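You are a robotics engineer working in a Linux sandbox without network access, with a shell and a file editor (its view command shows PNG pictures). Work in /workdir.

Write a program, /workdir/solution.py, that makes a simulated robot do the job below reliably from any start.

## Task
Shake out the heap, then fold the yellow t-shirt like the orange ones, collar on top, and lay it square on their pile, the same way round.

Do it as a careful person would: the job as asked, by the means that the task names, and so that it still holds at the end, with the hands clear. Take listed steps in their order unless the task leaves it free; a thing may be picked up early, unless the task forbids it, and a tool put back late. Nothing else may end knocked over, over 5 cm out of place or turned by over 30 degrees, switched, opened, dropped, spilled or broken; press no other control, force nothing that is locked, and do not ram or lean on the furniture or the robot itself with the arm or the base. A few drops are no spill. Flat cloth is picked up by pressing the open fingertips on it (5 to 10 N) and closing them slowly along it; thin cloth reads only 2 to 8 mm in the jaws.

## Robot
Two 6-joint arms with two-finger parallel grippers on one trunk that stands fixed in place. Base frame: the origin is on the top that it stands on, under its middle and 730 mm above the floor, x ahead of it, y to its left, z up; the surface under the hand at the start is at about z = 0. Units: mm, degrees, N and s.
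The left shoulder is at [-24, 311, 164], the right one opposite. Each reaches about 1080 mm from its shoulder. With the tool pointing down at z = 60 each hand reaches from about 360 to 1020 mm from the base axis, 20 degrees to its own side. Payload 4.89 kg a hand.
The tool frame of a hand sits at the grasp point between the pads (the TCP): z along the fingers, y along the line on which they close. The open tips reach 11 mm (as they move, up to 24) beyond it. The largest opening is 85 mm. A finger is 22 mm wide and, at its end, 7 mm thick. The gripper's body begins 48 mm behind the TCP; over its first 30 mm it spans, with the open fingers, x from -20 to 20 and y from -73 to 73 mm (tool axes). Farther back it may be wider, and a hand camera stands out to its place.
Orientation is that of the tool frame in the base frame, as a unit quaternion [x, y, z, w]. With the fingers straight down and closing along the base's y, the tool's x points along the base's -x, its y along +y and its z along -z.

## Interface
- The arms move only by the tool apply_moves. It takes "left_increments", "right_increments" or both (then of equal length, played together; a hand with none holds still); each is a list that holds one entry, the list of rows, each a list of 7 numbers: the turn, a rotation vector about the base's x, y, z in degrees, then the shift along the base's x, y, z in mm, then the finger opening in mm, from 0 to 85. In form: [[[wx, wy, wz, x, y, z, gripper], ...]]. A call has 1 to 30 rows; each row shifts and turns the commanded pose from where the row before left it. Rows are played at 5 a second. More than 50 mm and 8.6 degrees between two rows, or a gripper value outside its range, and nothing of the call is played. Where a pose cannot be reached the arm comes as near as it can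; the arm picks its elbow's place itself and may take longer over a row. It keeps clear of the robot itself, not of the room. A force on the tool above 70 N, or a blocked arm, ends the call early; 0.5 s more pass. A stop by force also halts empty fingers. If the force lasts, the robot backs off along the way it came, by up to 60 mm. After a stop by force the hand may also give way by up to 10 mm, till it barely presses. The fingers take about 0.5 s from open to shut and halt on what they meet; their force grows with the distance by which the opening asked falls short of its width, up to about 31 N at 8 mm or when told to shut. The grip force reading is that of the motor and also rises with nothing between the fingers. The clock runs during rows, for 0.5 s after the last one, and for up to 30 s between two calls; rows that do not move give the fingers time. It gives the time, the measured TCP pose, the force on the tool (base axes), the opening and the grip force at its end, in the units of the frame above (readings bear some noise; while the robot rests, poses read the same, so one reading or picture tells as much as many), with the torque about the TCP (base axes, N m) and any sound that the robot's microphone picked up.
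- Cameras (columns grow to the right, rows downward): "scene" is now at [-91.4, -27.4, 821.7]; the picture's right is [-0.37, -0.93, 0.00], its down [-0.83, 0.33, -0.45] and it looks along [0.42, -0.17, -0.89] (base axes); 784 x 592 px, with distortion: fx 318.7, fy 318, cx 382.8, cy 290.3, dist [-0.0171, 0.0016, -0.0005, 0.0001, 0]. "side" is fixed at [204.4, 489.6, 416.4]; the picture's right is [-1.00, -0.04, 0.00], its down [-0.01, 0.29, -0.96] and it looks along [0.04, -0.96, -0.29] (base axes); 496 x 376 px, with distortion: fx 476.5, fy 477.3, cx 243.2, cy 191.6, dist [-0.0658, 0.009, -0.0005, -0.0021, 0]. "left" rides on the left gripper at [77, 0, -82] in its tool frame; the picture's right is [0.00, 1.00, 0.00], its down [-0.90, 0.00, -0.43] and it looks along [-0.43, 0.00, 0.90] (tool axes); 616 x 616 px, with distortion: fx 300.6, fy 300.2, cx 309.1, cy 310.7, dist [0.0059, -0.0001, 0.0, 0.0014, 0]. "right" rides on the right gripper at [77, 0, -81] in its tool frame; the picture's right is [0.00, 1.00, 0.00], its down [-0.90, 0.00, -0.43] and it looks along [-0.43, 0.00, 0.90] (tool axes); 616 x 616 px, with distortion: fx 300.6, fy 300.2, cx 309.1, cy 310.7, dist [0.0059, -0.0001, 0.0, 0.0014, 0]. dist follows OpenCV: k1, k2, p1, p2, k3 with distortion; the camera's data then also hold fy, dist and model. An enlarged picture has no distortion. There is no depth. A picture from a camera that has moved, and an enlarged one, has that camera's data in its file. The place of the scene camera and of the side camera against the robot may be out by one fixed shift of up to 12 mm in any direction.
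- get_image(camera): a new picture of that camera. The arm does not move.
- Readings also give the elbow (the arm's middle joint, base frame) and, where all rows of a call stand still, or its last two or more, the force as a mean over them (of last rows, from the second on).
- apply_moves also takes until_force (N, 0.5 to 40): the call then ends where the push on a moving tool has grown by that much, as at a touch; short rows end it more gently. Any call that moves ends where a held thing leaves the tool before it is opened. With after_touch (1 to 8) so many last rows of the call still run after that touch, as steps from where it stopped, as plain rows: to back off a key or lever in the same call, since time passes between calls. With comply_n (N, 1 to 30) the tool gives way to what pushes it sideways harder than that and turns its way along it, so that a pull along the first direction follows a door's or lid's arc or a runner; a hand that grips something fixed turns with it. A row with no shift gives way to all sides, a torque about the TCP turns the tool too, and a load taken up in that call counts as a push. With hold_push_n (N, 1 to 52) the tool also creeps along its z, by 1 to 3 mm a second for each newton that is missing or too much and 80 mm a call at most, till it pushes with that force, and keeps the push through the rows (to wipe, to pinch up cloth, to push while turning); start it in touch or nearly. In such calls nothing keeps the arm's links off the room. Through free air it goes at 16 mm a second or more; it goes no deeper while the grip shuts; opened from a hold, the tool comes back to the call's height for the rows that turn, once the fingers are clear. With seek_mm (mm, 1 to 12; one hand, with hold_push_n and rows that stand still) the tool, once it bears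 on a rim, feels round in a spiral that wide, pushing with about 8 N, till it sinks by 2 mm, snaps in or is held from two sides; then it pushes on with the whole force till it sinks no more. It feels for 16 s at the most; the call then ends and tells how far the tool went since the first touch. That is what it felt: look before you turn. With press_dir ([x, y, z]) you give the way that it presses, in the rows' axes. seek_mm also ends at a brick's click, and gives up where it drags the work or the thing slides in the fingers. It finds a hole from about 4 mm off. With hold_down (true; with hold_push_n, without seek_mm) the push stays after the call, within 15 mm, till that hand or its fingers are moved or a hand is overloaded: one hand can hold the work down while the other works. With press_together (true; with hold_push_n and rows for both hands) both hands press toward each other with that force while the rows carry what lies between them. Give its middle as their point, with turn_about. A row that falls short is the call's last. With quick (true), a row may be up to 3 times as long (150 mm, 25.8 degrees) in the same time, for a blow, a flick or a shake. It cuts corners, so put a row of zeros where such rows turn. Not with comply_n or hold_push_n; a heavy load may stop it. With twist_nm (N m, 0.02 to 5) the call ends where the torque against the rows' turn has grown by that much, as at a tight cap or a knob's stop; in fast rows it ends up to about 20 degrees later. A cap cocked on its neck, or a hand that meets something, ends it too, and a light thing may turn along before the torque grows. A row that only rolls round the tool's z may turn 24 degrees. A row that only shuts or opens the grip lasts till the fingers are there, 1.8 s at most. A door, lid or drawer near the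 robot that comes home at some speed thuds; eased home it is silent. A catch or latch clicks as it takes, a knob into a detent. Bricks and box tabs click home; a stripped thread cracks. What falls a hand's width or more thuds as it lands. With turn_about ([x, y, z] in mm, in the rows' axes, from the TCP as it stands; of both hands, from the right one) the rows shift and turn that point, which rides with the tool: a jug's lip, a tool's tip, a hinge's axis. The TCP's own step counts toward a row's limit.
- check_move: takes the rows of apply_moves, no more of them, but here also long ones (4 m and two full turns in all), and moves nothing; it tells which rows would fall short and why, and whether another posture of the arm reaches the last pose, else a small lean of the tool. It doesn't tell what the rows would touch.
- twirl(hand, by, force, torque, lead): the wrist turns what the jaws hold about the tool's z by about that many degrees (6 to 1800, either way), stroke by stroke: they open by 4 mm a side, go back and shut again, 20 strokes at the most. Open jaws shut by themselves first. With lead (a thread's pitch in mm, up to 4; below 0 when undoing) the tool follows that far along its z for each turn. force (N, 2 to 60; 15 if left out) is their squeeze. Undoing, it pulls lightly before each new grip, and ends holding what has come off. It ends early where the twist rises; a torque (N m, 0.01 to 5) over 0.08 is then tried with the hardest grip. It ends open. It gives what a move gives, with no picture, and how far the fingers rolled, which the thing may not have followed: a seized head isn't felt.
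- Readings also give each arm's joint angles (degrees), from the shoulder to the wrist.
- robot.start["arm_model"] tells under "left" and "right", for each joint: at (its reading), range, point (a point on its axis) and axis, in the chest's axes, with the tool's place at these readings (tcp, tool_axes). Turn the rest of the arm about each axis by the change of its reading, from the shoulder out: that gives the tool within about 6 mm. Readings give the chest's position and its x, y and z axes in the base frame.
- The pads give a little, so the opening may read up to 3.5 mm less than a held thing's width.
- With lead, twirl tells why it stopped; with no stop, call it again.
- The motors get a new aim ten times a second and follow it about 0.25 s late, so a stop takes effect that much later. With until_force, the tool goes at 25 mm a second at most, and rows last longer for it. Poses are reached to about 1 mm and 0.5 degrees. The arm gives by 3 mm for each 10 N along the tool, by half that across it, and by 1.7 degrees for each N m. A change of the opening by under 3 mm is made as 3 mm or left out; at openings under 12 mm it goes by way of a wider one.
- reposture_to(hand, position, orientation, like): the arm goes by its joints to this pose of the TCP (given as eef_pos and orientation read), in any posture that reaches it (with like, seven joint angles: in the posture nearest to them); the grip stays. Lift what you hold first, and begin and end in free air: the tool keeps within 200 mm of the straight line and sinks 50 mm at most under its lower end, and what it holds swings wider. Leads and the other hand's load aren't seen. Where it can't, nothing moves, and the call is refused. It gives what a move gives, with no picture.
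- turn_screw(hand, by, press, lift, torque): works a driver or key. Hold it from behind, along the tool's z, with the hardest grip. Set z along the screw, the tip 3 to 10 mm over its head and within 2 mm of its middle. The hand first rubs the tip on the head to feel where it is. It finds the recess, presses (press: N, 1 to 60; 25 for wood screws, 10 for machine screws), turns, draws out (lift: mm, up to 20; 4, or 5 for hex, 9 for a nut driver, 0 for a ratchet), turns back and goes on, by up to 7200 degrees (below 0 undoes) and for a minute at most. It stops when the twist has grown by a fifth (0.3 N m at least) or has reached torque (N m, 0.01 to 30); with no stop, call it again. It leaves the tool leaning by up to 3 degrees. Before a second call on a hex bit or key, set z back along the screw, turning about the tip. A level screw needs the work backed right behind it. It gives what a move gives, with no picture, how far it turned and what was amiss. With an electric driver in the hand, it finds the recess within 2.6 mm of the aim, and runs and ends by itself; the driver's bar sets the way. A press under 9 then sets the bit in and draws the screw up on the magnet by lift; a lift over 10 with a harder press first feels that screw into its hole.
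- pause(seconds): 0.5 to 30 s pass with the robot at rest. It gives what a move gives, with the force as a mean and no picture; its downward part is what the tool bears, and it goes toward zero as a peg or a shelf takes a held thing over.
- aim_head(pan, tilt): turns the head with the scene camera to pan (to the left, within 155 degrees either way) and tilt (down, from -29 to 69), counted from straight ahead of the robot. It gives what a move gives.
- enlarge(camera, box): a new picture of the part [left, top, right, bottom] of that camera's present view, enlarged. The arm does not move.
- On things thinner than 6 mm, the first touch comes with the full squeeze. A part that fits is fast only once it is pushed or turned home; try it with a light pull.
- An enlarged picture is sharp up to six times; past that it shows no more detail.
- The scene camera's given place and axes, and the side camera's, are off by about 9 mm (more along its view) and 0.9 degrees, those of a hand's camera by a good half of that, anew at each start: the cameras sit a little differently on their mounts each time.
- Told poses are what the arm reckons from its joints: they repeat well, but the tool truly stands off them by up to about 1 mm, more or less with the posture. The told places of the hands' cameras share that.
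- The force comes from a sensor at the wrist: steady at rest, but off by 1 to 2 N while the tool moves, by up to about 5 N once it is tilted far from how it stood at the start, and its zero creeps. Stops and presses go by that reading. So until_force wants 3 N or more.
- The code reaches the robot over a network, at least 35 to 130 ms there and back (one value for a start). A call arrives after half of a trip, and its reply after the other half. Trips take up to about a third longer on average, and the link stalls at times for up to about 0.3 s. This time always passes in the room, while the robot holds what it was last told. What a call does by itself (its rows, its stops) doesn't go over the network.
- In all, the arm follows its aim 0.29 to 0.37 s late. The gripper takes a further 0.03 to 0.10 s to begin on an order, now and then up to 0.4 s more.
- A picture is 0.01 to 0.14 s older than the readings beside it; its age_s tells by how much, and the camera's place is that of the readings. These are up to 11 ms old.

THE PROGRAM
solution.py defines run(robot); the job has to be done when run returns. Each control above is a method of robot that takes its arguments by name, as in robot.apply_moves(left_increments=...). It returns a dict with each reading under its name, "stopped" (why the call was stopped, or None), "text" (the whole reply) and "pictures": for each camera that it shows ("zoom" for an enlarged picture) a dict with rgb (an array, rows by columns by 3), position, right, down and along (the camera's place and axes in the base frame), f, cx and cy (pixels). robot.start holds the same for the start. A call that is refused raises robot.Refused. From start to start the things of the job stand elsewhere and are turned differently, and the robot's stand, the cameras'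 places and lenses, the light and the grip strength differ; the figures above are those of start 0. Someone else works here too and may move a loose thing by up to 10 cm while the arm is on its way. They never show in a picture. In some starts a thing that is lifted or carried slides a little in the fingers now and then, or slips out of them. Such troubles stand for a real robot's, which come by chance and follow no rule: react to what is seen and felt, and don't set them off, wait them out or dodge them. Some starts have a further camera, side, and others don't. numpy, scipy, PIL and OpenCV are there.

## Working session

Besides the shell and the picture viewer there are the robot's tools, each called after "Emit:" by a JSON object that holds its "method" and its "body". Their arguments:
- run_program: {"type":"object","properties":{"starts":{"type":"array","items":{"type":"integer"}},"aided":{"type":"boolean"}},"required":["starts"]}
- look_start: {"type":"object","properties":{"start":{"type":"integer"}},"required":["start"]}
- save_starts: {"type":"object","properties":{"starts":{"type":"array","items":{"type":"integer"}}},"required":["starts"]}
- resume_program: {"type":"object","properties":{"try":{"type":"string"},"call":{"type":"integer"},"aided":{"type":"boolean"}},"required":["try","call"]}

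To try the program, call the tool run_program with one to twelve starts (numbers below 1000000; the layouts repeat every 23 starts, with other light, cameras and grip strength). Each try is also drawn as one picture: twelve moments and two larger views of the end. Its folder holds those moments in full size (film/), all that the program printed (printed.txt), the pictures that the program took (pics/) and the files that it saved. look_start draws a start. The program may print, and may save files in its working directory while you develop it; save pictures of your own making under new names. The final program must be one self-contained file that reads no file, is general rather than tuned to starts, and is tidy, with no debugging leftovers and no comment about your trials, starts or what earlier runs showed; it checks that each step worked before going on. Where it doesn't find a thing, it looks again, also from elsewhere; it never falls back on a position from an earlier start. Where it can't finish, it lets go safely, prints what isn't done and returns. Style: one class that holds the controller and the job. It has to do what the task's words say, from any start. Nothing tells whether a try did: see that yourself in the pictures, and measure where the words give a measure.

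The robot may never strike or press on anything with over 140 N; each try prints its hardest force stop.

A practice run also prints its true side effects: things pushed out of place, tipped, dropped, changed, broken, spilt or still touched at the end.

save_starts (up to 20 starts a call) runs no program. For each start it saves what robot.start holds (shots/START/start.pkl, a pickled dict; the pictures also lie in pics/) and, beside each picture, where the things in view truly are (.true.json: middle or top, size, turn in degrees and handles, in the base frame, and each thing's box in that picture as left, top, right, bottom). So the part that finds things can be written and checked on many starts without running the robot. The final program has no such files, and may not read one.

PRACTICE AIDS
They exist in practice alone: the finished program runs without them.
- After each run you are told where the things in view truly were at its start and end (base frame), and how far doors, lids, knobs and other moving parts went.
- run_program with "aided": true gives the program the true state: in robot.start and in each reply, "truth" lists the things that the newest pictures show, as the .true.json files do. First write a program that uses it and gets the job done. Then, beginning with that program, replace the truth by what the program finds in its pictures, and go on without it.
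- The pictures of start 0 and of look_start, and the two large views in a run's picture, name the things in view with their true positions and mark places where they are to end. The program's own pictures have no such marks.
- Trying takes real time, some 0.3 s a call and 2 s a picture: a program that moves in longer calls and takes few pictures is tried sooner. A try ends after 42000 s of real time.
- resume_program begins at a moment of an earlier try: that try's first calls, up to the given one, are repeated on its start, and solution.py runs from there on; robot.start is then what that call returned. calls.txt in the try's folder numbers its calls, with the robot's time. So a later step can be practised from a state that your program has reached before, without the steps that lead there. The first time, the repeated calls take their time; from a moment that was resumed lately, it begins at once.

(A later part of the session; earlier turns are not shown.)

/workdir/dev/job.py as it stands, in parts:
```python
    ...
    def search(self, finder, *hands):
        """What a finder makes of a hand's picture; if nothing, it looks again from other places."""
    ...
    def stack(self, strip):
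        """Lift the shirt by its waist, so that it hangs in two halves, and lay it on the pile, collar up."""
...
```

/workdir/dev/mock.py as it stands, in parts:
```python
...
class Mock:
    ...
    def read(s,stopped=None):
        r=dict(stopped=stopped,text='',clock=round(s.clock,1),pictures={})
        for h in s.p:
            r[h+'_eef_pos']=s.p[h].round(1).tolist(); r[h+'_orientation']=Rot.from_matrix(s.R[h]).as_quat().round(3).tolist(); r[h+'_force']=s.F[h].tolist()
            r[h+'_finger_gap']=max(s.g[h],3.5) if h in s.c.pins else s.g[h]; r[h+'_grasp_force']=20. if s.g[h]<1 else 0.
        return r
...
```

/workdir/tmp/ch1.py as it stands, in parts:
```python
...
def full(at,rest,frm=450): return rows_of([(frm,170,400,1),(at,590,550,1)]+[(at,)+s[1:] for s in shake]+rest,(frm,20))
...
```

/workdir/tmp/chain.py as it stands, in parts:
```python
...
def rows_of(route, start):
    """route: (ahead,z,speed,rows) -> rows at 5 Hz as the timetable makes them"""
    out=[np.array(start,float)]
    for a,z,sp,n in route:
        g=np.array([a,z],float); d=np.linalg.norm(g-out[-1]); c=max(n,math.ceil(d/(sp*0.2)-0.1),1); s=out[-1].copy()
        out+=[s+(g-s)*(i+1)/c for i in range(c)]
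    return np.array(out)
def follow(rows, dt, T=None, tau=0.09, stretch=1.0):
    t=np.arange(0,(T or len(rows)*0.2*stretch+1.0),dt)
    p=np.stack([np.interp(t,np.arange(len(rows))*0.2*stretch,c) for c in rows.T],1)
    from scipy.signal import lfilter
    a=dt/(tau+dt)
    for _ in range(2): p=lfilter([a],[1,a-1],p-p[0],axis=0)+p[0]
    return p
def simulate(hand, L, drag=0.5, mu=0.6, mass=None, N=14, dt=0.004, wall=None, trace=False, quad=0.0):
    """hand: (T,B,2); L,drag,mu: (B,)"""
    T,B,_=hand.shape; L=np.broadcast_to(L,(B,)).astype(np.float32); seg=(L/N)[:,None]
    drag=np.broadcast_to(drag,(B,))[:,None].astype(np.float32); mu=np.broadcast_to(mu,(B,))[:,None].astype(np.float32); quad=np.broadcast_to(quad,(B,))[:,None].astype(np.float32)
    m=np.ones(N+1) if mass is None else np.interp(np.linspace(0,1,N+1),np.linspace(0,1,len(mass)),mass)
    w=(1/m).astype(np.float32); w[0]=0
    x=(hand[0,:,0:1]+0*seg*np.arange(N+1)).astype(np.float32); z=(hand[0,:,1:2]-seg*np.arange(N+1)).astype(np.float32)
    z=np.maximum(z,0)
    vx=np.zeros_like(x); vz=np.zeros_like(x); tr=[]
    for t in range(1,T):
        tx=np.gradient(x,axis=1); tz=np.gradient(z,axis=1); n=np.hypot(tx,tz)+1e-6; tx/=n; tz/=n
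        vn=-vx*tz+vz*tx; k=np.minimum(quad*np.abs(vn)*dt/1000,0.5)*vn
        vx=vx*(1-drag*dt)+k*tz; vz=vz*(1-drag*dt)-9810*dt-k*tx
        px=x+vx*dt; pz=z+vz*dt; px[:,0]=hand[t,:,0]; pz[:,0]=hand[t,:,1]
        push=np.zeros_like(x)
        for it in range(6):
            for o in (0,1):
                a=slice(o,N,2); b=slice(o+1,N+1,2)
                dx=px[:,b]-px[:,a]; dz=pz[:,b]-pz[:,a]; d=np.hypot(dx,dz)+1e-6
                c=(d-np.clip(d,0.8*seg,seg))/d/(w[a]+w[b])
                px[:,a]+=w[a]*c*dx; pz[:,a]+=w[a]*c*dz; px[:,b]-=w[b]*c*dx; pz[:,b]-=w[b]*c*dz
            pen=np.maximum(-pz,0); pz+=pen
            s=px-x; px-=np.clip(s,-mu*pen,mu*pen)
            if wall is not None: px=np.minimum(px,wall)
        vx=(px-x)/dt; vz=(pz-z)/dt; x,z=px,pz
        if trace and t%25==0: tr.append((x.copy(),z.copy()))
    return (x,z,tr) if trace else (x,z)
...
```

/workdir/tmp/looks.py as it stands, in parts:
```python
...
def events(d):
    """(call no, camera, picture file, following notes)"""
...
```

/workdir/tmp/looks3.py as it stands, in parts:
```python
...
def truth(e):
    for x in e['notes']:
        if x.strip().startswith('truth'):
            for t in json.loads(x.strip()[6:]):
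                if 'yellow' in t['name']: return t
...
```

```bash
cd /workdir/tmp && python3 - <<'E'
s=open('chain.py').read()
s=s.replace("trace=False, quad=0.0):","trace=False, quad=0.0, lying=None):")
s=s.replace("    z=np.maximum(z,0)\n","    z=np.maximum(z,0)\n    if lying is not None: x=(x+np.asarray(lying)[:,None]*seg*np.arange(N+1)).astype(np.float32)\n")
open('chain.py','w').write(s)
E
cat > ch3.py <<'E'
from chain import *
np.set_printoptions(linewidth=200,suppress=True,precision=0)
rng=np.random.default_rng(0)
C=[(rng.uniform(400,575),rng.uniform(0.15,1.0),rng.choice([0,0,1.5]),rng.uniform(1,1.1))+((rng.uniform(380,560),-0.95) if rng.random()<0.7 else (rng.uniform(300,600),rng.choice([-0.4,0.4]))) for _ in range(300)]
P=np.array(C)
def ev(name,at,rest,shake=(590,480,480,590,590,480,480,590),top=590):
    hs=[]
    for L,d,q,st,frm,ly in C:
        r=rows_of([(frm,170,400,1),(at,top,550,1)]+[(at,z,700,1) for z in shake]+rest,(frm,20)); n=len(r)
        hs.append(follow(r,0.005,34*0.22+0.6,stretch=st))
    x,z,tr=simulate(np.stack(hs,1).astype(np.float32),P[:,0],P[:,1],0.6,mass=[0.2,0.7,1,1,0.6],quad=P[:,2],dt=0.005,trace=True,N=12,lying=P[:,5])
    X=np.stack([t[0] for t in tr]);Z=np.stack([t[1] for t in tr]); late=slice(20,None)
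    e=x[:,-1]-P[:,0]; touch=np.where(Z[late][...,-1]<3,X[late][...,-1],0).max(0)-x[:,-1]; lg=P[:,0]>520
    print(f'{name:8s} rows {n} full {np.mean(e>-20):.2f} long {np.mean(e[lg]>-20):.2f} short',np.percentile(e,[5,20,50]),'far',np.percentile(X[late].max((0,2)),[50,95]),'drag(long)',np.percentile(touch[lg],[10,50]))
if __name__=='__main__':
    ev('010',350,[(540,585,450,1),(540,585,400,2),(440,470,400,1),(70,70,450,1),(0,30,350,1)])
    ev('018',490,[(650,585,450,1),(650,585,450,1),(500,520,450,1),(200,280,500,1),(50,70,450,1),(0,30,350,1)])
    for at in (450,520,580):
      for top in (600,640):
        for hold in (1,2):
            ev(f'A{at},{top},{hold}',at,[(top,585,250,1),(top,585,400,hold),(top-130,400,600,1),(0,30,500,1)])
    ev('B',520,[(630,585,200,1),(630,585,400,1),(550,400,550,1),(0,30,500,1)])
    ev('C',520,[(630,585,200,1),(600,400,550,1),(0,30,500,1)])
    ev('D',600,[(620,585,200,1),(560,400,500,1),(0,30,500,1)])
    ev('E',600,[(620,585,200,1),(560,350,500,1),(0,30,500,1)])
E
time python3 ch3.py
```

```text
010      rows 30 full 0.35 long 0.77 short [-143.  -83.  -72.] far [642. 699.] drag(long) [35. 64.]
018      rows 28 full 0.07 long 0.23 short [-247. -175. -102.] far [780. 838.] drag(long) [122. 171.]
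A450,600,1 rows 27 full 0.85 long 0.66 short [-93. -11. -10.] far [695. 747.] drag(long) [137. 175.]
A450,600,2 rows 28 full 0.95 long 1.00 short [-23. -10. -10.] far [685. 740.] drag(long) [108. 124.]
A450,640,1 rows 29 full 0.85 long 0.55 short [-94. -10. -10.] far [716. 759.] drag(long) [173. 213.]
A450,640,2 rows 30 full 0.91 long 0.98 short [-83. -10.  -9.] far [709. 754.] drag(long) [127. 150.]
A520,600,1 rows 26 full 0.79 long 0.53 short [-95. -72. -11.] far [675. 733.] drag(long) [123. 154.]
A520,600,2 rows 27 full 0.94 long 0.96 short [-73. -11. -10.] far [678. 731.] drag(long) [110. 123.]
A520,640,1 rows 28 full 0.81 long 0.47 short [-93. -11. -10.] far [723. 770.] drag(long) [170. 224.]
A520,640,2 rows 29 full 0.96 long 0.96 short [-11. -10. -10.] far [713. 765.] drag(long) [133. 156.]
A580,600,1 rows 26 full 0.68 long 0.12 short [-96. -92. -11.] far [637. 682.] drag(long) [108. 122.]
A580,600,2 rows 27 full 0.84 long 0.55 short [-95. -11. -11.] far [644. 686.] drag(long) [ 90. 113.]
A580,640,1 rows 28 full 0.83 long 0.56 short [-95. -11. -10.] far [702. 750.] drag(long) [149. 174.]
A580,640,2 rows 29 full 0.88 long 0.69 short [-91. -10. -10.] far [704. 747.] drag(long) [138. 165.]
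B        rows 28 full 0.74 long 0.23 short [-94. -91. -10.] far [710. 754.] drag(long) [184. 221.]
C        rows 27 full 0.51 long 0.00 short [-180.  -92.  -11.] far [694. 750.] drag(long) [199. 227.]
D        rows 26 full 0.36 long 0.00 short [-176.  -94.  -84.] far [648. 684.] drag(long) [160. 181.]
E        rows 27 full 0.26 long 0.02 short [-181. -166.  -84.] far [651. 690.] drag(long) [162. 221.]
real	0m25.421s
user	0m25.521s
sys	0m0.092s
```

```bash
cd /workdir/tmp && cat > ch4.py <<'E'
from ch3 import *
import sys,itertools
opts=list(itertools.product((470,510),(620,),(2,3),((130,400,600),(130,400,350),(150,430,500),(100,430,450),(170,400,450)),(400,500)))
for at,top,hold,(dx,z,sp),sp2 in opts[int(sys.argv[1])::2]:
    ev(f'{at},{top},{hold},{dx},{z},{sp},{sp2}',at,[(top,585,250,1),(top,585,400,hold),(top-dx,z,sp,1),(0,30,sp2,1)])
E
(python3 ch4.py 0 > a.txt & python3 ch4.py 1 > b.txt; wait); cat a.txt b.txt | sort
```

```text
470,620,2,100,430,450,400 rows 31 full 0.89 long 0.99 short [-80.  -9.  -9.] far [706. 759.] drag(long) [123. 141.]
470,620,2,100,430,450,500 rows 29 full 0.90 long 0.99 short [-80. -10. -10.] far [706. 759.] drag(long) [124. 142.]
470,620,2,130,400,350,400 rows 32 full 0.44 long 0.72 short [-155.  -88.  -74.] far [705. 759.] drag(long) [112. 124.]
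470,620,2,130,400,350,500 rows 31 full 0.41 long 0.70 short [-156.  -88.  -76.] far [705. 759.] drag(long) [112. 127.]
470,620,2,130,400,600,400 rows 30 full 0.96 long 0.99 short [-10. -10.  -9.] far [706. 759.] drag(long) [127. 146.]
470,620,2,130,400,600,500 rows 29 full 0.95 long 0.99 short [-11. -10. -10.] far [706. 759.] drag(long) [127. 146.]
470,620,2,150,430,500,400 rows 31 full 0.74 long 0.98 short [-85. -75.  -9.] far [705. 759.] drag(long) [ 92. 120.]
470,620,2,150,430,500,500 rows 30 full 0.71 long 0.97 short [-86. -78.  -9.] far [705. 759.] drag(long) [ 96. 120.]
470,620,2,170,400,450,400 rows 31 full 0.83 long 0.98 short [-84. -10.  -9.] far [705. 759.] drag(long) [107. 130.]
470,620,2,170,400,450,500 rows 29 full 0.77 long 1.00 short [-83. -73. -10.] far [705. 759.] drag(long) [108. 130.]
470,620,3,100,430,450,400 rows 32 full 0.67 long 0.70 short [-91. -83.  -9.] far [704. 759.] drag(long) [71. 89.]
470,620,3,100,430,450,500 rows 30 full 0.59 long 0.52 short [-94. -87. -10.] far [704. 759.] drag(long) [ 79. 100.]
470,620,3,130,400,350,400 rows 33 full 0.58 long 0.45 short [-158.  -85.   -9.] far [704. 759.] drag(long) [53. 97.]
470,620,3,130,400,350,500 rows 32 full 0.55 long 0.41 short [-158.  -87.   -9.] far [704. 759.] drag(long) [ 55. 102.]
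470,620,3,130,400,600,400 rows 31 full 0.61 long 0.51 short [-93. -85.  -9.] far [704. 759.] drag(long) [ 84. 108.]
470,620,3,130,400,600,500 rows 30 full 0.59 long 0.48 short [-93. -86. -10.] far [704. 759.] drag(long) [ 86. 111.]
470,620,3,150,430,500,400 rows 32 full 0.89 long 0.89 short [-85.  -9.  -8.] far [704. 759.] drag(long) [32. 58.]
470,620,3,150,430,500,500 rows 31 full 0.85 long 0.83 short [-87. -10.  -9.] far [704. 759.] drag(long) [39. 60.]
470,620,3,170,400,450,400 rows 32 full 0.87 long 0.90 short [-85.  -9.  -8.] far [704. 759.] drag(long) [44. 66.]
470,620,3,170,400,450,500 rows 30 full 0.84 long 0.85 short [-86. -10.  -9.] far [704. 759.] drag(long) [49. 69.]
510,620,2,100,430,450,400 rows 31 full 0.93 long 0.96 short [-79.  -9.  -9.] far [688. 738.] drag(long) [105. 126.]
510,620,2,100,430,450,500 rows 29 full 0.93 long 0.96 short [-76. -10. -10.] far [688. 738.] drag(long) [106. 127.]
510,620,2,130,400,350,400 rows 32 full 0.57 long 0.88 short [-149.  -82.   -9.] far [687. 738.] drag(long) [ 88. 113.]
510,620,2,130,400,350,500 rows 31 full 0.53 long 0.85 short [-150.  -83.  -10.] far [687. 738.] drag(long) [ 91. 115.]
510,620,2,130,400,600,400 rows 30 full 0.94 long 0.91 short [-76. -10.  -9.] far [688. 738.] drag(long) [108. 136.]
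510,620,2,130,400,600,500 rows 29 full 0.94 long 0.91 short [-77. -10. -10.] far [688. 738.] drag(long) [109. 137.]
510,620,2,150,430,500,400 rows 31 full 0.83 long 1.00 short [-82. -10.  -9.] far [687. 738.] drag(long) [ 89. 111.]
510,620,2,150,430,500,500 rows 30 full 0.79 long 1.00 short [-83. -71.  -9.] far [687. 738.] drag(long) [ 89. 112.]
510,620,2,170,400,450,400 rows 31 full 0.92 long 0.99 short [-76.  -9.  -9.] far [687. 738.] drag(long) [ 97. 118.]
510,620,2,170,400,450,500 rows 29 full 0.85 long 0.99 short [-81. -10. -10.] far [687. 738.] drag(long) [ 98. 119.]
510,620,3,100,430,450,400 rows 32 full 0.67 long 0.55 short [-91. -83.  -9.] far [687. 738.] drag(long) [ 80. 102.]
510,620,3,100,430,450,500 rows 30 full 0.63 long 0.50 short [-92. -85. -10.] far [687. 738.] drag(long) [ 83. 110.]
510,620,3,130,400,350,400 rows 33 full 0.75 long 0.72 short [-89. -80.  -8.] far [687. 738.] drag(long) [52. 70.]
510,620,3,130,400,350,500 rows 32 full 0.73 long 0.68 short [-90. -81.  -9.] far [687. 738.] drag(long) [53. 73.]
510,620,3,130,400,600,400 rows 31 full 0.65 long 0.53 short [-92. -84.  -9.] far [687. 738.] drag(long) [ 84. 113.]
510,620,3,130,400,600,500 rows 30 full 0.64 long 0.51 short [-92. -85. -10.] far [687. 738.] drag(long) [ 85. 116.]
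510,620,3,150,430,500,400 rows 32 full 0.94 long 0.93 short [-79.  -9.  -8.] far [687. 738.] drag(long) [42. 64.]
510,620,3,150,430,500,500 rows 31 full 0.93 long 0.93 short [-82.  -9.  -9.] far [687. 738.] drag(long) [43. 64.]
510,620,3,170,400,450,400 rows 32 full 0.92 long 0.90 short [-82.  -9.  -8.] far [687. 738.] drag(long) [55. 74.]
510,620,3,170,400,450,500 rows 30 full 0.91 long 0.89 short [-85. -10.  -9.] far [687. 738.] drag(long) [58. 75.]
```

```bash
cd /workdir/tmp && cat > ch5.py <<'E'
from chain import *
np.set_printoptions(linewidth=200,suppress=True,precision=0)
rng=np.random.default_rng(0)
def conds(lo,hi,n=150): return np.array([(rng.uniform(lo,hi),rng.uniform(0.15,1.0),rng.choice([0,0,1.5,3]),rng.uniform(1,1.1),rng.uniform(-120,120),rng.integers(4,10)) for _ in range(n)])
def ev(name,P,W,x0,h,rest,mass,way=1,N=16,show=True):
    hs=[]
    for L,d,q,st,frm,wait in P:
        r=rows_of([(x0,h,300,4),(x0,h,300,int(wait)+4)]+[(x0,h+dz,700,1) for dz in (0,-90,-90,0,0)]+rest,(x0+frm*0.5,h)); n=len(r)-int(wait)-9
        hs.append(follow(r,0.005,45*0.22+0.6,stretch=st))
    x,z,tr=simulate(np.stack(hs,1).astype(np.float32),P[:,0],P[:,1],0.6,mass=mass,quad=P[:,2],dt=0.005,trace=True,N=N,wall=W,lying=np.zeros(len(P)))
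    X=np.stack([t[0] for t in tr]); seg=P[:,0:1]/N
    straight=(-way*np.diff(x,axis=1)>0.6*seg); straight[:,0]=True
    flat=np.cumprod(straight,1).sum(1)*seg[:,0]; full=straight.all(1)
    if show: print(f'{name:34s} rows {n} full {full.mean():.2f} flat',np.percentile(flat,[5,20,50]),'nearest',np.percentile(X.min((0,2)),[5,50]),'tip',np.percentile(x[:,-1],[10,50,90]))
    return flat,full,X.min((0,2))
D=conds(300,355); S=conds(440,540)
mD=[1,0.9,0.6,0.35,0.15]; mS=[0.7,1,1,0.9,0.25]
if __name__=='__main__':
  for W in (650,600,500):
    x0=max(W-250,300); near=max(W-450,205); far=W-75; spare=max(320-(far-near),0)
    ev(f'D018 {W}',D,W,x0,390,[(near,390,350,1),(near,355,250,3),(far-50+0.4*spare,70+spare,330,1),(far+0.35*spare,20+0.7*spare,250,1),(far,20,250,1)],mD)
    for way in (1,-1):
        first,last=(near,W-50)[::way]
        ev(f'S018 {W} {way}',S,W,x0,560,[(first,520,550,1),(first,abs(last-first)+10,450,2),(last-50*way,70,330,1),(last,20,250,1)],mS,way)
E
time python3 ch5.py
```

```text
D018 650                           rows 21 full 0.33 flat [292. 301. 307.] nearest [127. 142.] tip [272. 296. 323.]
S018 650 1                         rows 19 full 0.19 flat [257. 413. 432.] nearest [12. 92.] tip [155. 216. 270.]
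S018 650 -1                        rows 19 full 0.20 flat [384. 394. 436.] nearest [205. 205.] tip [547. 595. 644.]
D018 600                           rows 19 full 0.05 flat [264. 275. 284.] nearest [ 77. 103.] tip [251. 283. 315.]
S018 600 1                         rows 18 full 0.03 flat [366. 382. 394.] nearest [ 79. 125.] tip [168. 241. 280.]
S018 600 -1                        rows 18 full 0.00 flat [326. 342. 368.] nearest [205. 205.] tip [475. 529. 589.]
D018 500                           rows 19 full 0.00 flat [19. 21. 40.] nearest [119. 135.] tip [242. 259. 280.]
S018 500 1                         rows 15 full 0.00 flat [199. 238. 267.] nearest [125. 147.] tip [213. 265. 299.]
S018 500 -1                        rows 16 full 0.00 flat [170. 194. 231.] nearest [205. 205.] tip [371. 417. 479.]
real	0m12.525s
user	0m12.665s
sys	0m0.060s
```

```bash
cd /workdir/tmp && cat > ch6.py <<'E'
from ch5 import *
import sys
def route(p,W,way,kind):
    near=max(W-450,205) if kind=='S' else max(W-420,205); far=W-50 if kind=='S' else W-60
    first,last=(near,far)[::way]; room=far-near
    dx,h,nb,h1,nc,dx2,h2,sp,mid=p
    x0=first+way*dx
    return x0,h,[(first,h1,750,int(round(nb))),(first+way*dx2,h2,750,int(round(nc))),(first+way*(dx2+(room-dx2)*0.6),20+(h2-20)*mid,sp,1),(last,20,min(sp,300),1)]
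def batch(ps,P,W,way,kind):
    hs=[];Q=[]
    for p in ps:
        x0,h,rest=route(p,W,way,kind)
        for c in P:
            L,d,q,st,frm,wait=c
            r=rows_of([(x0,h,300,2),(x0,h,300,int(wait)-2)]+[(x0,h+dz,700,1) for dz in (0,-90,-90,0,0)]+rest,(x0+frm*0.25,h))
            hs.append(follow(r,0.005,31*0.21+0.6,stretch=st)); Q.append(c)
    Q=np.array(Q); N=16
    x,z,tr=simulate(np.stack(hs,1).astype(np.float32),Q[:,0],Q[:,1],0.6,mass=mD if kind=='D' else mS,quad=Q[:,2],dt=0.005,trace=True,N=N,wall=W,lying=np.zeros(len(Q)))
    X=np.stack([t[0] for t in tr]); seg=Q[:,0:1]/N
    straight=(-way*np.diff(x,axis=1)>0.6*seg); straight[:,0]=True
    flat=np.cumprod(straight,1).sum(1)*seg[:,0]; sh=(len(ps),len(P))
    return flat.reshape(sh),(Q[:,0]-flat).reshape(sh),X.min((0,2)).reshape(sh)
def cond(kind,n): return conds(300,355,n) if kind=='D' else conds(440,540,n)
if __name__=='__main__':
  kind=sys.argv[1]
  for W,way in ((500,1),(600,1),(650,1)) if kind=='D' else ((500,1),(500,-1),(600,1),(600,-1)):
    mean=np.array([150,390,2,380,2,30,280,400,0.4] if kind=='D' else [150,560,2,540,2,30,350,400,0.4],float); sd=np.array([50,25,0.8,30,0.8,30,50,80,0.12])
    lo=np.array([40,370 if kind=='D' else 540,1,250,1,0,120,200,0.15]); hi=np.array([230,450 if kind=='D' else 590,4,590,4,150,520,550,0.8])
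    for it in range(12):
        ps=np.clip(mean+sd*rng.normal(size=(60,9)),lo,hi); flat,miss,nearest=batch(ps,cond(kind,20),W,way,kind)
        c=miss.mean(1)+np.maximum((60 if kind=='D' else 100)-nearest,0).mean(1)*0.5; el=ps[np.argsort(c)[:10]]; mean=el.mean(0); sd=0.6*sd+0.4*el.std(0)
    flat,miss,nearest=batch([mean],cond(kind,200),W,way,kind)
    print(kind,W,way,[round(v,2) for v in mean.tolist()],'full',np.mean(miss<1).round(2),'miss',np.percentile(miss,[50,80,95]),'flat',np.percentile(flat,[5,20,50]),'nearest',np.percentile(nearest,[5,50]),flush=True)
E
(timeout 570 python3 ch6.py D > a.txt & timeout 570 python3 ch6.py S > b.txt; wait); cat a.txt b.txt
```

```text
D 500 1 [139.11, 429.11, 1.94, 460.82, 1.77, 6.93, 259.73, 510.92, 0.52] full 0.96 miss [0. 0. 0.] flat [303. 314. 329.] nearest [ 78. 102.]
D 600 1 [131.58, 392.23, 2.14, 458.13, 2.06, 15.01, 272.16, 401.1, 0.63] full 1.0 miss [0. 0. 0.] flat [306. 314. 330.] nearest [ 89. 113.]
D 650 1 [83.41, 404.43, 1.96, 450.82, 2.07, 18.09, 294.58, 446.99, 0.59] full 1.0 miss [0. 0. 0.] flat [303. 312. 328.] nearest [155. 166.]
S 500 1 [227.18, 566.96, 2.87, 559.78, 1.52, 20.34, 290.91, 456.03, 0.6] full 0.0 miss [ 92. 129. 170.] flat [335. 372. 405.] nearest [53. 91.]
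S 500 -1 [179.22, 570.6, 1.53, 468.97, 1.77, 31.67, 279.68, 454.98, 0.61] full 0.0 miss [161. 190. 202.] flat [295. 310. 333.] nearest [187. 196.]
S 600 1 [115.97, 561.53, 1.95, 585.94, 2.95, 7.13, 387.7, 350.68, 0.54] full 0.54 miss [ 0. 65. 67.] flat [441. 456. 470.] nearest [ 83. 109.]
S 600 -1 [70.78, 559.37, 1.88, 532.33, 2.62, 25.97, 370.8, 364.33, 0.6] full 0.22 miss [ 62.  98. 423.] flat [ 33. 427. 446.] nearest [186. 191.]
```

```bash
cd /workdir/tmp && cat > ch7.py <<'E'
from ch5 import *
import sys,itertools
kind=sys.argv[1]
if kind=='D':
  for run,h,up,off,sp in ((130,400,50,35,420),(130,420,30,35,420),(110,420,30,35,420),(130,450,0,35,420),(130,420,30,35,330)):
    for W in (500,600,650):
        near=max(W-400,205); far=W-55; room=far-near; h2=min(room+off,280)
        ev(f'D {W} {run},{h},{up},{off},{sp}',D,W,near+run,h,[(near,h+up,750,2),(near+10,h2,750,2),(far-50,70,sp,1),(far,20,250,1)],mD)
else:
  for run,h,up,off,n,sp in ((130,560,0,35,2,420),(130,560,0,35,3,420),(130,560,20,35,3,350),(100,560,0,20,3,350)):
    for W,way in itertools.product((500,600,650),(1,-1)):
        near=max(W-450,205); far=W-55; room=far-near; h2=min(room+off,410); first,last=(near,far)[::way]
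        ev(f'S {W} {way} {run},{up},{off},{n},{sp}',S,W,first+way*run,h,[(first,h+up,750,2),(first+10*way,h2,750,n),(last-50*way,70,sp,1),(last,20,250,1)],mS,way)
E
(timeout 570 python3 ch7.py D > a.txt & timeout 570 python3 ch7.py S > b.txt; wait); cat a.txt b.txt
```

```text
D 500 130,400,50,35,420            rows 15 full 0.68 flat [136. 159. 327.] nearest [ 89. 113.] tip [121. 144. 184.]
D 600 130,400,50,35,420            rows 16 full 0.99 flat [304. 314. 330.] nearest [ 89. 112.] tip [209. 229. 249.]
D 650 130,400,50,35,420            rows 16 full 0.99 flat [304. 314. 330.] nearest [134. 157.] tip [259. 279. 300.]
D 500 130,420,30,35,420            rows 15 full 0.65 flat [136. 153. 326.] nearest [ 87. 112.] tip [121. 147. 187.]
D 600 130,420,30,35,420            rows 16 full 0.99 flat [304. 314. 330.] nearest [ 87. 112.] tip [208. 228. 249.]
D 650 130,420,30,35,420            rows 16 full 1.00 flat [304. 314. 330.] nearest [132. 157.] tip [258. 278. 300.]
D 500 110,420,30,35,420            rows 15 full 0.64 flat [108. 140. 323.] nearest [104. 125.] tip [124. 150. 184.]
D 600 110,420,30,35,420            rows 16 full 0.99 flat [304. 314. 330.] nearest [104. 125.] tip [209. 229. 250.]
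D 650 110,420,30,35,420            rows 16 full 0.99 flat [304. 314. 330.] nearest [149. 170.] tip [259. 279. 299.]
D 500 130,450,0,35,420             rows 15 full 0.66 flat [136. 155. 326.] nearest [ 86. 112.] tip [121. 147. 187.]
D 600 130,450,0,35,420             rows 16 full 0.99 flat [304. 314. 330.] nearest [ 86. 112.] tip [208. 228. 249.]
D 650 130,450,0,35,420             rows 16 full 1.00 flat [304. 314. 330.] nearest [131. 157.] tip [258. 278. 300.]
D 500 130,420,30,35,330            rows 16 full 0.66 flat [157. 173. 326.] nearest [ 87. 112.] tip [123. 150. 185.]
D 600 130,420,30,35,330            rows 17 full 0.96 flat [301. 314. 330.] nearest [ 87. 112.] tip [208. 228. 250.]
D 650 130,420,30,35,330            rows 17 full 0.98 flat [303. 314. 330.] nearest [132. 157.] tip [258. 278. 299.]
S 500 1 130,0,35,2,420             rows 15 full 0.00 flat [ 30.  78. 280.] nearest [100. 137.] tip [170. 241. 282.]
S 500 -1 130,0,35,2,420            rows 15 full 0.00 flat [ 29.  32. 263.] nearest [205. 205.] tip [370. 413. 472.]
S 600 1 130,0,35,2,420             rows 16 full 0.13 flat [368. 411. 425.] nearest [ 79. 122.] tip [112. 192. 239.]
S 600 -1 130,0,35,2,420            rows 16 full 0.04 flat [358. 366. 387.] nearest [205. 205.] tip [507. 560. 600.]
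S 650 1 130,0,35,2,420             rows 17 full 0.30 flat [424. 432. 446.] nearest [ 71. 116.] tip [138. 194. 251.]
S 650 -1 130,0,35,2,420            rows 17 full 0.30 flat [384. 395. 442.] nearest [205. 205.] tip [551. 620. 650.]
S 500 1 130,0,35,3,420             rows 16 full 0.00 flat [ 29.  32. 189.] nearest [ 78. 120.] tip [109. 185. 241.]
S 500 -1 130,0,35,3,420            rows 16 full 0.00 flat [ 30.  33. 207.] nearest [205. 205.] tip [408. 454. 500.]
S 600 1 130,0,35,3,420             rows 17 full 0.25 flat [ 29.  32. 441.] nearest [ 67. 110.] tip [ 96. 142. 198.]
S 600 -1 130,0,35,3,420            rows 17 full 0.03 flat [ 33. 260. 296.] nearest [205. 205.] tip [544. 583. 600.]
S 650 1 130,0,35,3,420             rows 18 full 0.51 flat [267. 454. 472.] nearest [ 64. 107.] tip [112. 151. 200.]
S 650 -1 130,0,35,3,420            rows 18 full 0.32 flat [ 33. 326. 441.] nearest [205. 205.] tip [595. 625. 650.]
S 500 1 130,20,35,3,350            rows 16 full 0.00 flat [ 28.  30. 154.] nearest [ 71. 115.] tip [ 92. 172. 226.]
S 500 -1 130,20,35,3,350           rows 16 full 0.00 flat [ 30.  33. 222.] nearest [205. 205.] tip [421. 473. 500.]
S 600 1 130,20,35,3,350            rows 18 full 0.19 flat [ 28.  30. 303.] nearest [ 64. 105.] tip [ 96. 134. 176.]
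S 600 -1 130,20,35,3,350           rows 18 full 0.01 flat [ 30.  32. 287.] nearest [205. 205.] tip [568. 594. 600.]
S 650 1 130,20,35,3,350            rows 19 full 0.59 flat [268. 458. 477.] nearest [ 63. 101.] tip [106. 141. 191.]
S 650 -1 130,20,35,3,350           rows 19 full 0.31 flat [ 32. 304. 432.] nearest [205. 205.] tip [602. 638. 650.]
S 500 1 100,0,20,3,350             rows 16 full 0.00 flat [ 28.  32. 219.] nearest [104. 134.] tip [137. 199. 248.]
S 500 -1 100,0,20,3,350            rows 16 full 0.00 flat [ 29. 189. 229.] nearest [205. 205.] tip [403. 449. 498.]
S 600 1 100,0,20,3,350             rows 18 full 0.19 flat [ 29.  32. 432.] nearest [ 98. 127.] tip [117. 156. 216.]
S 600 -1 100,0,20,3,350            rows 18 full 0.01 flat [ 31.  33. 299.] nearest [205. 205.] tip [535. 585. 600.]
S 650 1 100,0,20,3,350             rows 19 full 0.49 flat [249. 453. 467.] nearest [ 97. 124.] tip [131. 163. 201.]
S 650 -1 100,0,20,3,350            rows 19 full 0.38 flat [ 31. 327. 446.] nearest [205. 205.] tip [596. 627. 650.]
```

```bash
cd /workdir/tmp && cat > ch7.py <<'E'
from ch5 import *
import sys,itertools
kind=sys.argv[1]
def line(name,res): print(name,' | '.join(f"{np.mean(f[1]):.2f} {np.percentile(f[0],5):.0f},{np.percentile(f[0],20):.0f},{np.percentile(f[0],50):.0f} n{np.percentile(f[2],20):.0f}" for f in res),flush=True)
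if kind=='D':
  for run,h,off,sp,b,bz in itertools.product((130,160),(440,),(-20,10),(420,520),(50,),(50,70)):
    res=[]
    for W in (500,600,650):
        near=max(W-400,205); far=W-55; room=far-near; h2=min(room+off,280)
        res.append(ev('',D,W,near+run,h,[(near,h,750,2),(near+10,h2,750,2),(far-b,bz,sp,1),(far,20,250,1)],mD,show=False))
    line(f'D {run},{h},{off},{sp},{b},{bz}',res)
else:
  for run,h1,off,n,bz in itertools.product((130,170),(520,560),(-20,10),(2,),(50,70)):
    res=[]
    for W,way in itertools.product((500,600,650),(1,-1)):
        near=max(W-450,205); far=W-55; room=far-near; h2=min(room+off,410); first,last=(near,far)[::way]
        res.append(ev('',S[:80],W,first+way*run,560,[(first,h1,750,2),(first+10*way,h2,750,n),(last-50*way,bz,420,1),(last,20,250,1)],mS,way,show=False))
    line(f'S {run},{h1},{off},{n},{bz}',res)
E
(timeout 570 python3 ch7.py D > a.txt & timeout 570 python3 ch7.py S > b.txt; wait); cat a.txt b.txt
```

```text
D 130,440,-20,420,50,50 0.66 281,308,321 n98 | 0.99 304,314,330 n98 | 0.99 304,314,330 n143
D 130,440,-20,420,50,70 0.68 300,309,321 n98 | 0.99 304,314,330 n98 | 0.99 304,314,330 n143
D 130,440,-20,520,50,50 0.66 281,308,321 n98 | 0.99 304,314,330 n98 | 0.99 304,314,330 n143
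D 130,440,-20,520,50,70 0.68 300,309,321 n98 | 0.99 304,314,330 n98 | 0.99 304,314,330 n143
D 130,440,10,420,50,50 0.72 120,309,324 n98 | 0.99 304,314,330 n98 | 0.99 304,314,330 n143
D 130,440,10,420,50,70 0.85 303,313,325 n98 | 0.99 304,314,330 n98 | 0.99 304,314,330 n143
D 130,440,10,520,50,50 0.80 115,311,325 n97 | 0.99 304,314,330 n98 | 0.99 304,314,330 n143
D 130,440,10,520,50,70 0.85 303,313,325 n98 | 0.99 304,314,330 n98 | 0.99 304,314,330 n143
D 160,440,-20,420,50,50 0.75 301,309,321 n75 | 0.94 188,314,330 n76 | 0.95 239,314,330 n121
D 160,440,-20,420,50,70 0.75 301,309,321 n75 | 0.95 300,314,330 n76 | 0.96 301,314,330 n121
D 160,440,-20,520,50,50 0.75 301,309,321 n75 | 0.99 304,314,330 n76 | 0.99 304,314,330 n121
D 160,440,-20,520,50,70 0.75 301,309,321 n75 | 1.00 304,314,330 n76 | 1.00 304,314,330 n121
D 160,440,10,420,50,50 0.71 134,304,325 n75 | 0.94 188,314,330 n76 | 0.95 239,314,330 n121
D 160,440,10,420,50,70 0.84 209,314,325 n75 | 0.95 300,314,330 n76 | 0.96 301,314,330 n121
D 160,440,10,520,50,50 0.77 113,310,325 n75 | 0.99 304,314,330 n76 | 0.99 304,314,330 n121
D 160,440,10,520,50,70 0.84 209,314,325 n75 | 1.00 304,314,330 n76 | 1.00 304,314,330 n121
S 130,520,-20,2,50 0.00 217,234,264 n132 | 0.00 207,237,280 n205 | 0.00 322,355,378 n119 | 0.00 308,326,359 n205 | 0.09 388,394,408 n111 | 0.04 356,367,399 n205
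S 130,520,-20,2,70 0.00 207,232,263 n132 | 0.00 218,246,284 n205 | 0.00 322,355,378 n119 | 0.00 308,329,362 n205 | 0.09 388,394,408 n111 | 0.04 356,368,400 n205
S 130,520,10,2,50 0.00 246,259,291 n127 | 0.00 226,261,294 n205 | 0.01 345,384,394 n116 | 0.00 334,352,368 n205 | 0.15 400,418,429 n102 | 0.15 378,387,427 n205
S 130,520,10,2,70 0.00 245,258,277 n127 | 0.00 226,260,294 n205 | 0.01 345,384,394 n116 | 0.00 339,354,379 n205 | 0.15 400,418,429 n102 | 0.16 381,392,429 n205
S 130,560,-20,2,50 0.00 164,178,221 n104 | 0.00 160,178,228 n205 | 0.00 307,348,393 n111 | 0.00 298,328,338 n205 | 0.11 358,405,423 n101 | 0.06 358,369,391 n205
S 130,560,-20,2,70 0.00 165,183,238 n104 | 0.00 168,197,232 n205 | 0.00 335,352,394 n111 | 0.00 321,329,338 n205 | 0.11 369,409,424 n101 | 0.09 361,375,397 n205
S 130,560,10,2,50 0.00 232,255,282 n125 | 0.00 223,240,283 n205 | 0.06 357,393,409 n105 | 0.00 327,351,369 n205 | 0.25 418,427,441 n90 | 0.26 381,389,439 n205
S 130,560,10,2,70 0.00 232,254,281 n125 | 0.00 220,232,277 n205 | 0.07 358,394,410 n106 | 0.00 329,354,371 n205 | 0.25 420,427,441 n91 | 0.28 385,391,441 n205
S 170,520,-20,2,50 0.00 213,230,273 n118 | 0.00 213,232,269 n205 | 0.00 348,361,384 n97 | 0.00 317,327,353 n205 | 0.10 388,395,411 n85 | 0.01 345,359,384 n205
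S 170,520,-20,2,70 0.00 222,232,283 n118 | 0.00 209,234,270 n205 | 0.00 353,365,384 n98 | 0.00 319,328,354 n205 | 0.10 388,395,411 n85 | 0.04 356,361,387 n205
S 170,520,10,2,50 0.00 240,274,304 n110 | 0.00 143,252,288 n205 | 0.09 369,386,397 n89 | 0.00 339,354,383 n205 | 0.16 398,417,432 n67 | 0.21 377,394,432 n205
S 170,520,10,2,70 0.00 240,274,304 n110 | 0.00 30,245,286 n205 | 0.09 369,386,397 n90 | 0.00 341,355,383 n205 | 0.19 399,419,433 n67 | 0.20 380,399,432 n205
S 170,560,-20,2,50 0.01 161,176,233 n81 | 0.00 164,192,208 n205 | 0.06 332,377,395 n88 | 0.00 318,326,345 n205 | 0.16 394,412,428 n71 | 0.07 355,361,391 n205
S 170,560,-20,2,70 0.05 179,214,258 n81 | 0.00 178,194,212 n205 | 0.06 332,377,395 n88 | 0.00 323,329,350 n205 | 0.16 394,412,428 n71 | 0.09 356,361,392 n205
S 170,560,10,2,50 0.00 232,262,303 n106 | 0.00 147,255,293 n205 | 0.10 351,396,415 n79 | 0.00 328,349,365 n205 | 0.29 413,427,443 n55 | 0.20 369,386,417 n205
S 170,560,10,2,70 0.00 225,261,300 n106 | 0.00 114,258,292 n205 | 0.10 351,396,415 n79 | 0.00 343,355,368 n205 | 0.29 413,427,443 n55 | 0.23 369,389,420 n205
```

```bash
cd /workdir/tmp
cat > trans.py <<'E'
from looks3 import *
import glob
for run in ('010','017','018'):
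    print('RUN',run); cnt={}
    for d in sorted(glob.glob(f'/workdir/runs/{run}_start*')):
        out=[]
        for e in events(d):
            n=' '.join(e['notes']); m=re.search(r'trailing (\[.*?\]) \[.*?\] (\d+)',n); t=truth(e)
            if m and t:
                tip=np.array(eval(m.group(1))); P=np.array(t['own_corners']+[t['neck']])[:,:2]; names='HHSSN'
                held=P[:,1].argmin(); dist=np.linalg.norm(P-tip,axis=1); far=dist.argmin()
                out.append(f"{names[held]}>{names[far]}({dist[far]:.0f}) {m.group(2)}"); cnt.setdefault(names[held]+names[far],[]).append(int(m.group(2)))
        print(d[-8:],' | '.join(out))
    for k,v in sorted(cnt.items()): print('   ',k,len(v),sorted(v))
E
python3 trans.py
```

```text
RUN 010
0_start0 
_start10 
_start13 
_start14 
_start17 
_start19 
0_start2 
_start20 
0_start3 
0_start5 
0_start6 
0_start9 
RUN 017
7_start0 N>H(4) 436 | H>S(30) 428 | S>H(4) 489 | N>H(78) 417 | H>N(43) 463 | N>H(38) 417 | H>S(14) 469 | S>H(21) 410
7_start1 H>S(11) 326 | S>H(4) 522 | H>S(9) 528 | S>H(3) 538
_start11 N>H(7) 484 | H>N(50) 406 | N>H(9) 436 | H>S(12) 527 | S>H(3) 500
_start13 N>H(5) 271 | H>S(34) 476 | S>H(7) 430 | H>N(70) 469 | S>H(3) 416 | H>S(64) 455 | S>H(1) 463 | H>S(13) 498
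_start17 H>N(8) 425 | N>H(44) 438 | H>N(4) 472 | H>S(12) 443 | S>H(103) 388 | H>N(4) 377 | N>H(44) 435 | H>S(13) 527
_start18 H>N(9) 410 | N>H(52) 476 | H>S(9) 451 | S>S(10) 464 | S>H(11) 530
7_start2 S>S(96) 373 | S>H(3) 483 | H>S(11) 514 | S>S(12) 515 | S>S(53) 491
_start20 H>N(14) 426 | N>H(65) 476 | H>N(48) 490 | S>H(5) 504
7_start4 S>H(35) 463 | H>S(11) 394 | S>H(3) 445 | H>S(46) 487 | H>S(49) 529 | H>S(67) 527
7_start5 N>H(9) 431 | H>S(14) 466 | H>S(83) 474 | S>H(11) 478 | H>N(31) 446 | N>H(7) 371 | H>S(11) 460
7_start6 N>H(3) 444 | H>N(56) 488 | S>H(3) 437 | H>S(11) 466 | S>H(4) 504
7_start9 N>H(3) 444 | H>S(49) 464 | S>H(13) 445 | H>S(83) 477 | S>H(9) 521
    HN 11 [377, 406, 410, 425, 426, 446, 463, 469, 472, 488, 490]
    HS 22 [326, 394, 428, 443, 451, 455, 460, 464, 466, 466, 469, 474, 476, 477, 487, 498, 514, 527, 527, 527, 528, 529]
    NH 14 [271, 371, 417, 417, 431, 435, 436, 436, 438, 444, 444, 476, 476, 484]
    SH 19 [388, 410, 416, 430, 437, 445, 445, 463, 463, 478, 483, 489, 500, 504, 504, 521, 522, 530, 538]
    SS 4 [373, 464, 491, 515]
RUN 018
8_start0 N>H(3) 373 | H>S(10) 478 | S>H(6) 518
8_start1 H>S(10) 256 | S>H(10) 433 | H>N(80) 441 | N>H(7) 420 | H>N(57) 336 | H>N(40) 392 | N>H(17) 316 | H>N(38) 471
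_start11 N>H(91) 443 | H>S(13) 299 | S>S(9) 492
_start13 N>H(5) 230 | H>N(29) 407 | N>H(5) 377 | H>N(27) 474 | H>N(42) 501
_start17 N>H(7) 287 | H>N(13) 358 | N>H(88) 410 | H>S(22) 420 | S>H(17) 422
_start19 N>H(6) 398 | H>S(12) 489 | S>H(5) 442 | H>S(14) 464
8_start2 S>N(108) 301 | N>S(27) 92 | S>H(7) 443 | H>S(9) 518
_start20 S>S(113) 338 | N>H(36) 452 | H>N(30) 304 | N>H(9) 320 | H>S(17) 457
_start24 H>S(10) 297 | S>S(16) 409 | S>S(16) 447 | S>H(32) 473 | S>H(33) 432 | H>N(83) 433 | N>H(123) 365 | H>N(48) 351 | N>H(106) 364
8_start4 S>H(61) 473 | H>N(38) 372 | N>H(66) 359 | H>S(15) 330 | S>S(9) 433
8_start5 N>H(8) 374 | H>N(27) 382 | N>H(143) 468 | H>N(69) 402 | S>H(117) 247 | S>N(52) 132
8_start9 N>H(4) 229 | H>N(21) 475 | N>H(69) 476 | H>S(23) 434 | S>H(29) 237 | H>H(47) 292 | H>S(10) 332 | S>H(23) 452
    HH 1 [292]
    HN 15 [304, 336, 351, 358, 372, 382, 392, 402, 407, 433, 441, 471, 474, 475, 501]
    HS 12 [256, 297, 299, 330, 332, 420, 434, 457, 464, 478, 489, 518]
    NH 18 [229, 230, 287, 316, 320, 359, 364, 365, 373, 374, 377, 398, 410, 420, 443, 452, 468, 476]
    NS 1 [92]
    SH 11 [237, 247, 422, 432, 433, 442, 443, 452, 473, 473, 518]
    SN 2 [132, 301]
    SS 5 [338, 409, 433, 447, 492]
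```

```bash
cd /workdir/tmp && cat > pk.py <<'E'
import json,sys,numpy as np
for d in sys.argv[1:]:
    L=[l for l in open(f'/workdir/runs/{d}/log.txt') if l.strip().startswith('truth')]
    T=json.loads(L[-1].strip()[6:]); y=[t for t in T if 'yellow' in t['name']][0]; o=[t for t in T if 'orange' in t['name']]
    if d==sys.argv[1]: print(y); print(o[0])
    o=max(o,key=lambda t:t['centre'][2]); a=np.radians(o.get('turn',o.get('turned',o.get('yaw',0)))+90); R=np.array([[np.cos(a),np.sin(a)],[-np.sin(a),np.cos(a)]])
    f=lambda p:((np.array(p)[...,:2]-o['centre'][:2])@R.T).round().astype(int).tolist()
    print(d,'corners',f(y['corners']),'centre',f(y['centre']),'neck',f(y['neck']),'own',f(y['own_corners']),'top',y['top_z'])
E
python3 pk.py 018_start0 018_start2 018_start20 018_start11; grep -E "^(fits|side|waist)" ../runs/018_start{0,2,20,11}/log.txt | cut -c1-200
```

```text
{'name': 'yellow t-shirt', 'centre': [237.0, 127.0, 60.0], 'corners': [[125.0, 31.0, 69.0], [338.0, 8.0, 48.0], [367.0, 225.0, 56.0], [132.0, 221.0, 71.0]], 'top_z': 83.0, 'own_corners': [[373.0, 197.0, 59.0], [345.0, 39.0, 60.0], [296.0, 147.0, 65.0], [288.0, 121.0, 53.0]], 'lies_open': 0.29, 'neck': [353.0, 159.0, 58.0]}
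{'name': 'folded orange t-shirt', 'centre': [248.0, 127.0, 37.0], 'size': [215.0, 244.0, 21.0], 'yaw': -88.0, 'tilt': 0, 'foot_top_z': [27.0, 47.0]}
018_start0 corners [[-126, -92], [86, -122], [122, 94], [-113, 98]] centre [-11, 0] neck [106, 28] own [[127, 66], [94, -91], [49, 18], [40, -7]] top 83.0
018_start2 corners [[-112, 109], [-112, -93], [99, -105], [88, 115]] centre [-7, -2] neck [107, -24] own [[107, 54], [103, -47], [41, -18], [44, -4]] top 83.0
018_start20 corners [[-127, -101], [81, -119], [107, 85], [-113, 105]] centre [-12, 0] neck [107, 15] own [[103, 18], [89, -83], [48, -14], [40, 42]] top 86.0
018_start11 corners [[-112, 109], [-123, -87], [85, -135], [99, 115]] centre [-9, -1] neck [105, -37] own [[107, 88], [103, -75], [50, 12], [49, 17]] top 86.0
../runs/018_start0/log.txt:side 1 [562.0, 91.0] [264.0, -79.0] False 1.48 1.44 60.26
../runs/018_start0/log.txt:fits -1 0.6000000238418579 310.9 -8.39 [500.99, -482.9] [582.61, -101.32] -3.0
../runs/018_start0/log.txt:side -1 [637.0, -85.0] [609.0, -464.0] False 0.78 0.39 4.19
../runs/018_start0/log.txt:fits 1 0.5799999833106995 317.41 -1.74 [277.37, -419.92] [440.37, -51.98] 5.0
../runs/018_start0/log.txt:side 1 [440.0, -52.0] [277.0, -420.0] True 4.12 4.04 23.89
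../runs/018_start0/log.txt:side 1 [410.0, -43.0] [193.0, -304.0] False 0.82 0.67 39.74
../runs/018_start0/log.txt:waist 925.67 [5, 10]
../runs/018_start2/log.txt:side -1 [557.0, -476.0] [285.0, -243.0] False 1.4 1.25 130.53
../runs/018_start2/log.txt:fits -1 0.8199999928474426 332.33 5.02 [488.33, -477.12] [418.39, -77.09] -2.0
../runs/018_start2/log.txt:side -1 [418.0, -77.0] [488.0, -477.0] True 4.3 4.27 -9.92
../runs/018_start2/log.txt:side -1 [465.0, -77.0] [548.0, -438.0] False 1.14 1.13 -12.96
../runs/018_start2/log.txt:fits 1 0.7400000095367432 328.53 3.41 [271.03, -506.28] [240.58, -89.3] 1.0
../runs/018_start2/log.txt:side 1 [241.0, -89.0] [271.0, -506.0] True 4.24 4.03 -4.18
../runs/018_start2/log.txt:waist 1196.43 [5, 5]
../runs/018_start20/log.txt:fits -1 0.41999998688697815 361.29 -0.53 [303.14, -122.1] None -16.0
../runs/018_start20/log.txt:side -1 [591.0, -444.0] [278.0, -212.0] False 1.45 1.31 126.49
../runs/018_start20/log.txt:fits 1 0.0 352.18 0.41 [427.38, 46.28] None -1.0
../runs/018_start20/log.txt:fits -1 0.6399999856948853 350.1 1.34 [515.23, -436.26] [574.08, -13.06] -10.0
../runs/018_start20/log.txt:side -1 [574.0, -13.0] [515.0, -436.0] True 4.03 3.92 7.92
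../runs/018_start20/log.txt:side -1 [629.0, -7.0] [630.0, -399.0] False 0.82 0.45 -0.09
../runs/018_start20/log.txt:fits 1 0.800000011920929 327.91 1.76 [304.29, -412.26] [370.34, -9.08] -2.0
../runs/018_start20/log.txt:side 1 [370.0, -9.0] [304.0, -412.0] True 4.27 4.18 9.3
../runs/018_start20/log.txt:side 1 [322.0, 6.0] [233.0, -366.0] False 1.22 1.16 13.51
../runs/018_start20/log.txt:waist 1913.8 [-10, 20]
../runs/018_start11/log.txt:side -1 [194.0, -71.0] [514.0, 47.0] False 1.4 1.3 -110.27
../runs/018_start11/log.txt:side 1 [231.0, -386.0] [559.0, -458.0] False 1.24 0.93 -77.52
../runs/018_start11/log.txt:fits -1 0.8700000047683716 341.59 1.26 None [448.25, 4.48] None
../runs/018_start11/log.txt:fits 1 0.9399999976158142 342.02 1.36 None [245.06, -7.97] None
../runs/018_start11/log.txt:side 1 [190.0, -5.0] [180.0, -356.0] False 1.3 1.15 1.73
../runs/018_start11/log.txt:fits -1 0.9300000071525574 339.46 -0.31 [496.6, -400.27] [451.66, 0.2] -20.0
../runs/018_start11/log.txt:side -1 [452.0, 0.0] [497.0, -400.0] True 4.23 4.2 -6.4
../runs/018_start11/log.txt:side -1 [505.0, 8.0] [572.0, -257.0] False 1.07 0.89 -14.23
../runs/018_start11/log.txt:fits 1 0.9399999976158142 339.56 0.67 None [245.45, -21.01] None
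../runs/018_start11/log.txt:side 1 [190.0, -25.0] [195.0, -382.0] False 1.27 1.16 -0.76
../runs/018_start11/log.txt:waist 12979.29 [-5, 10]
```

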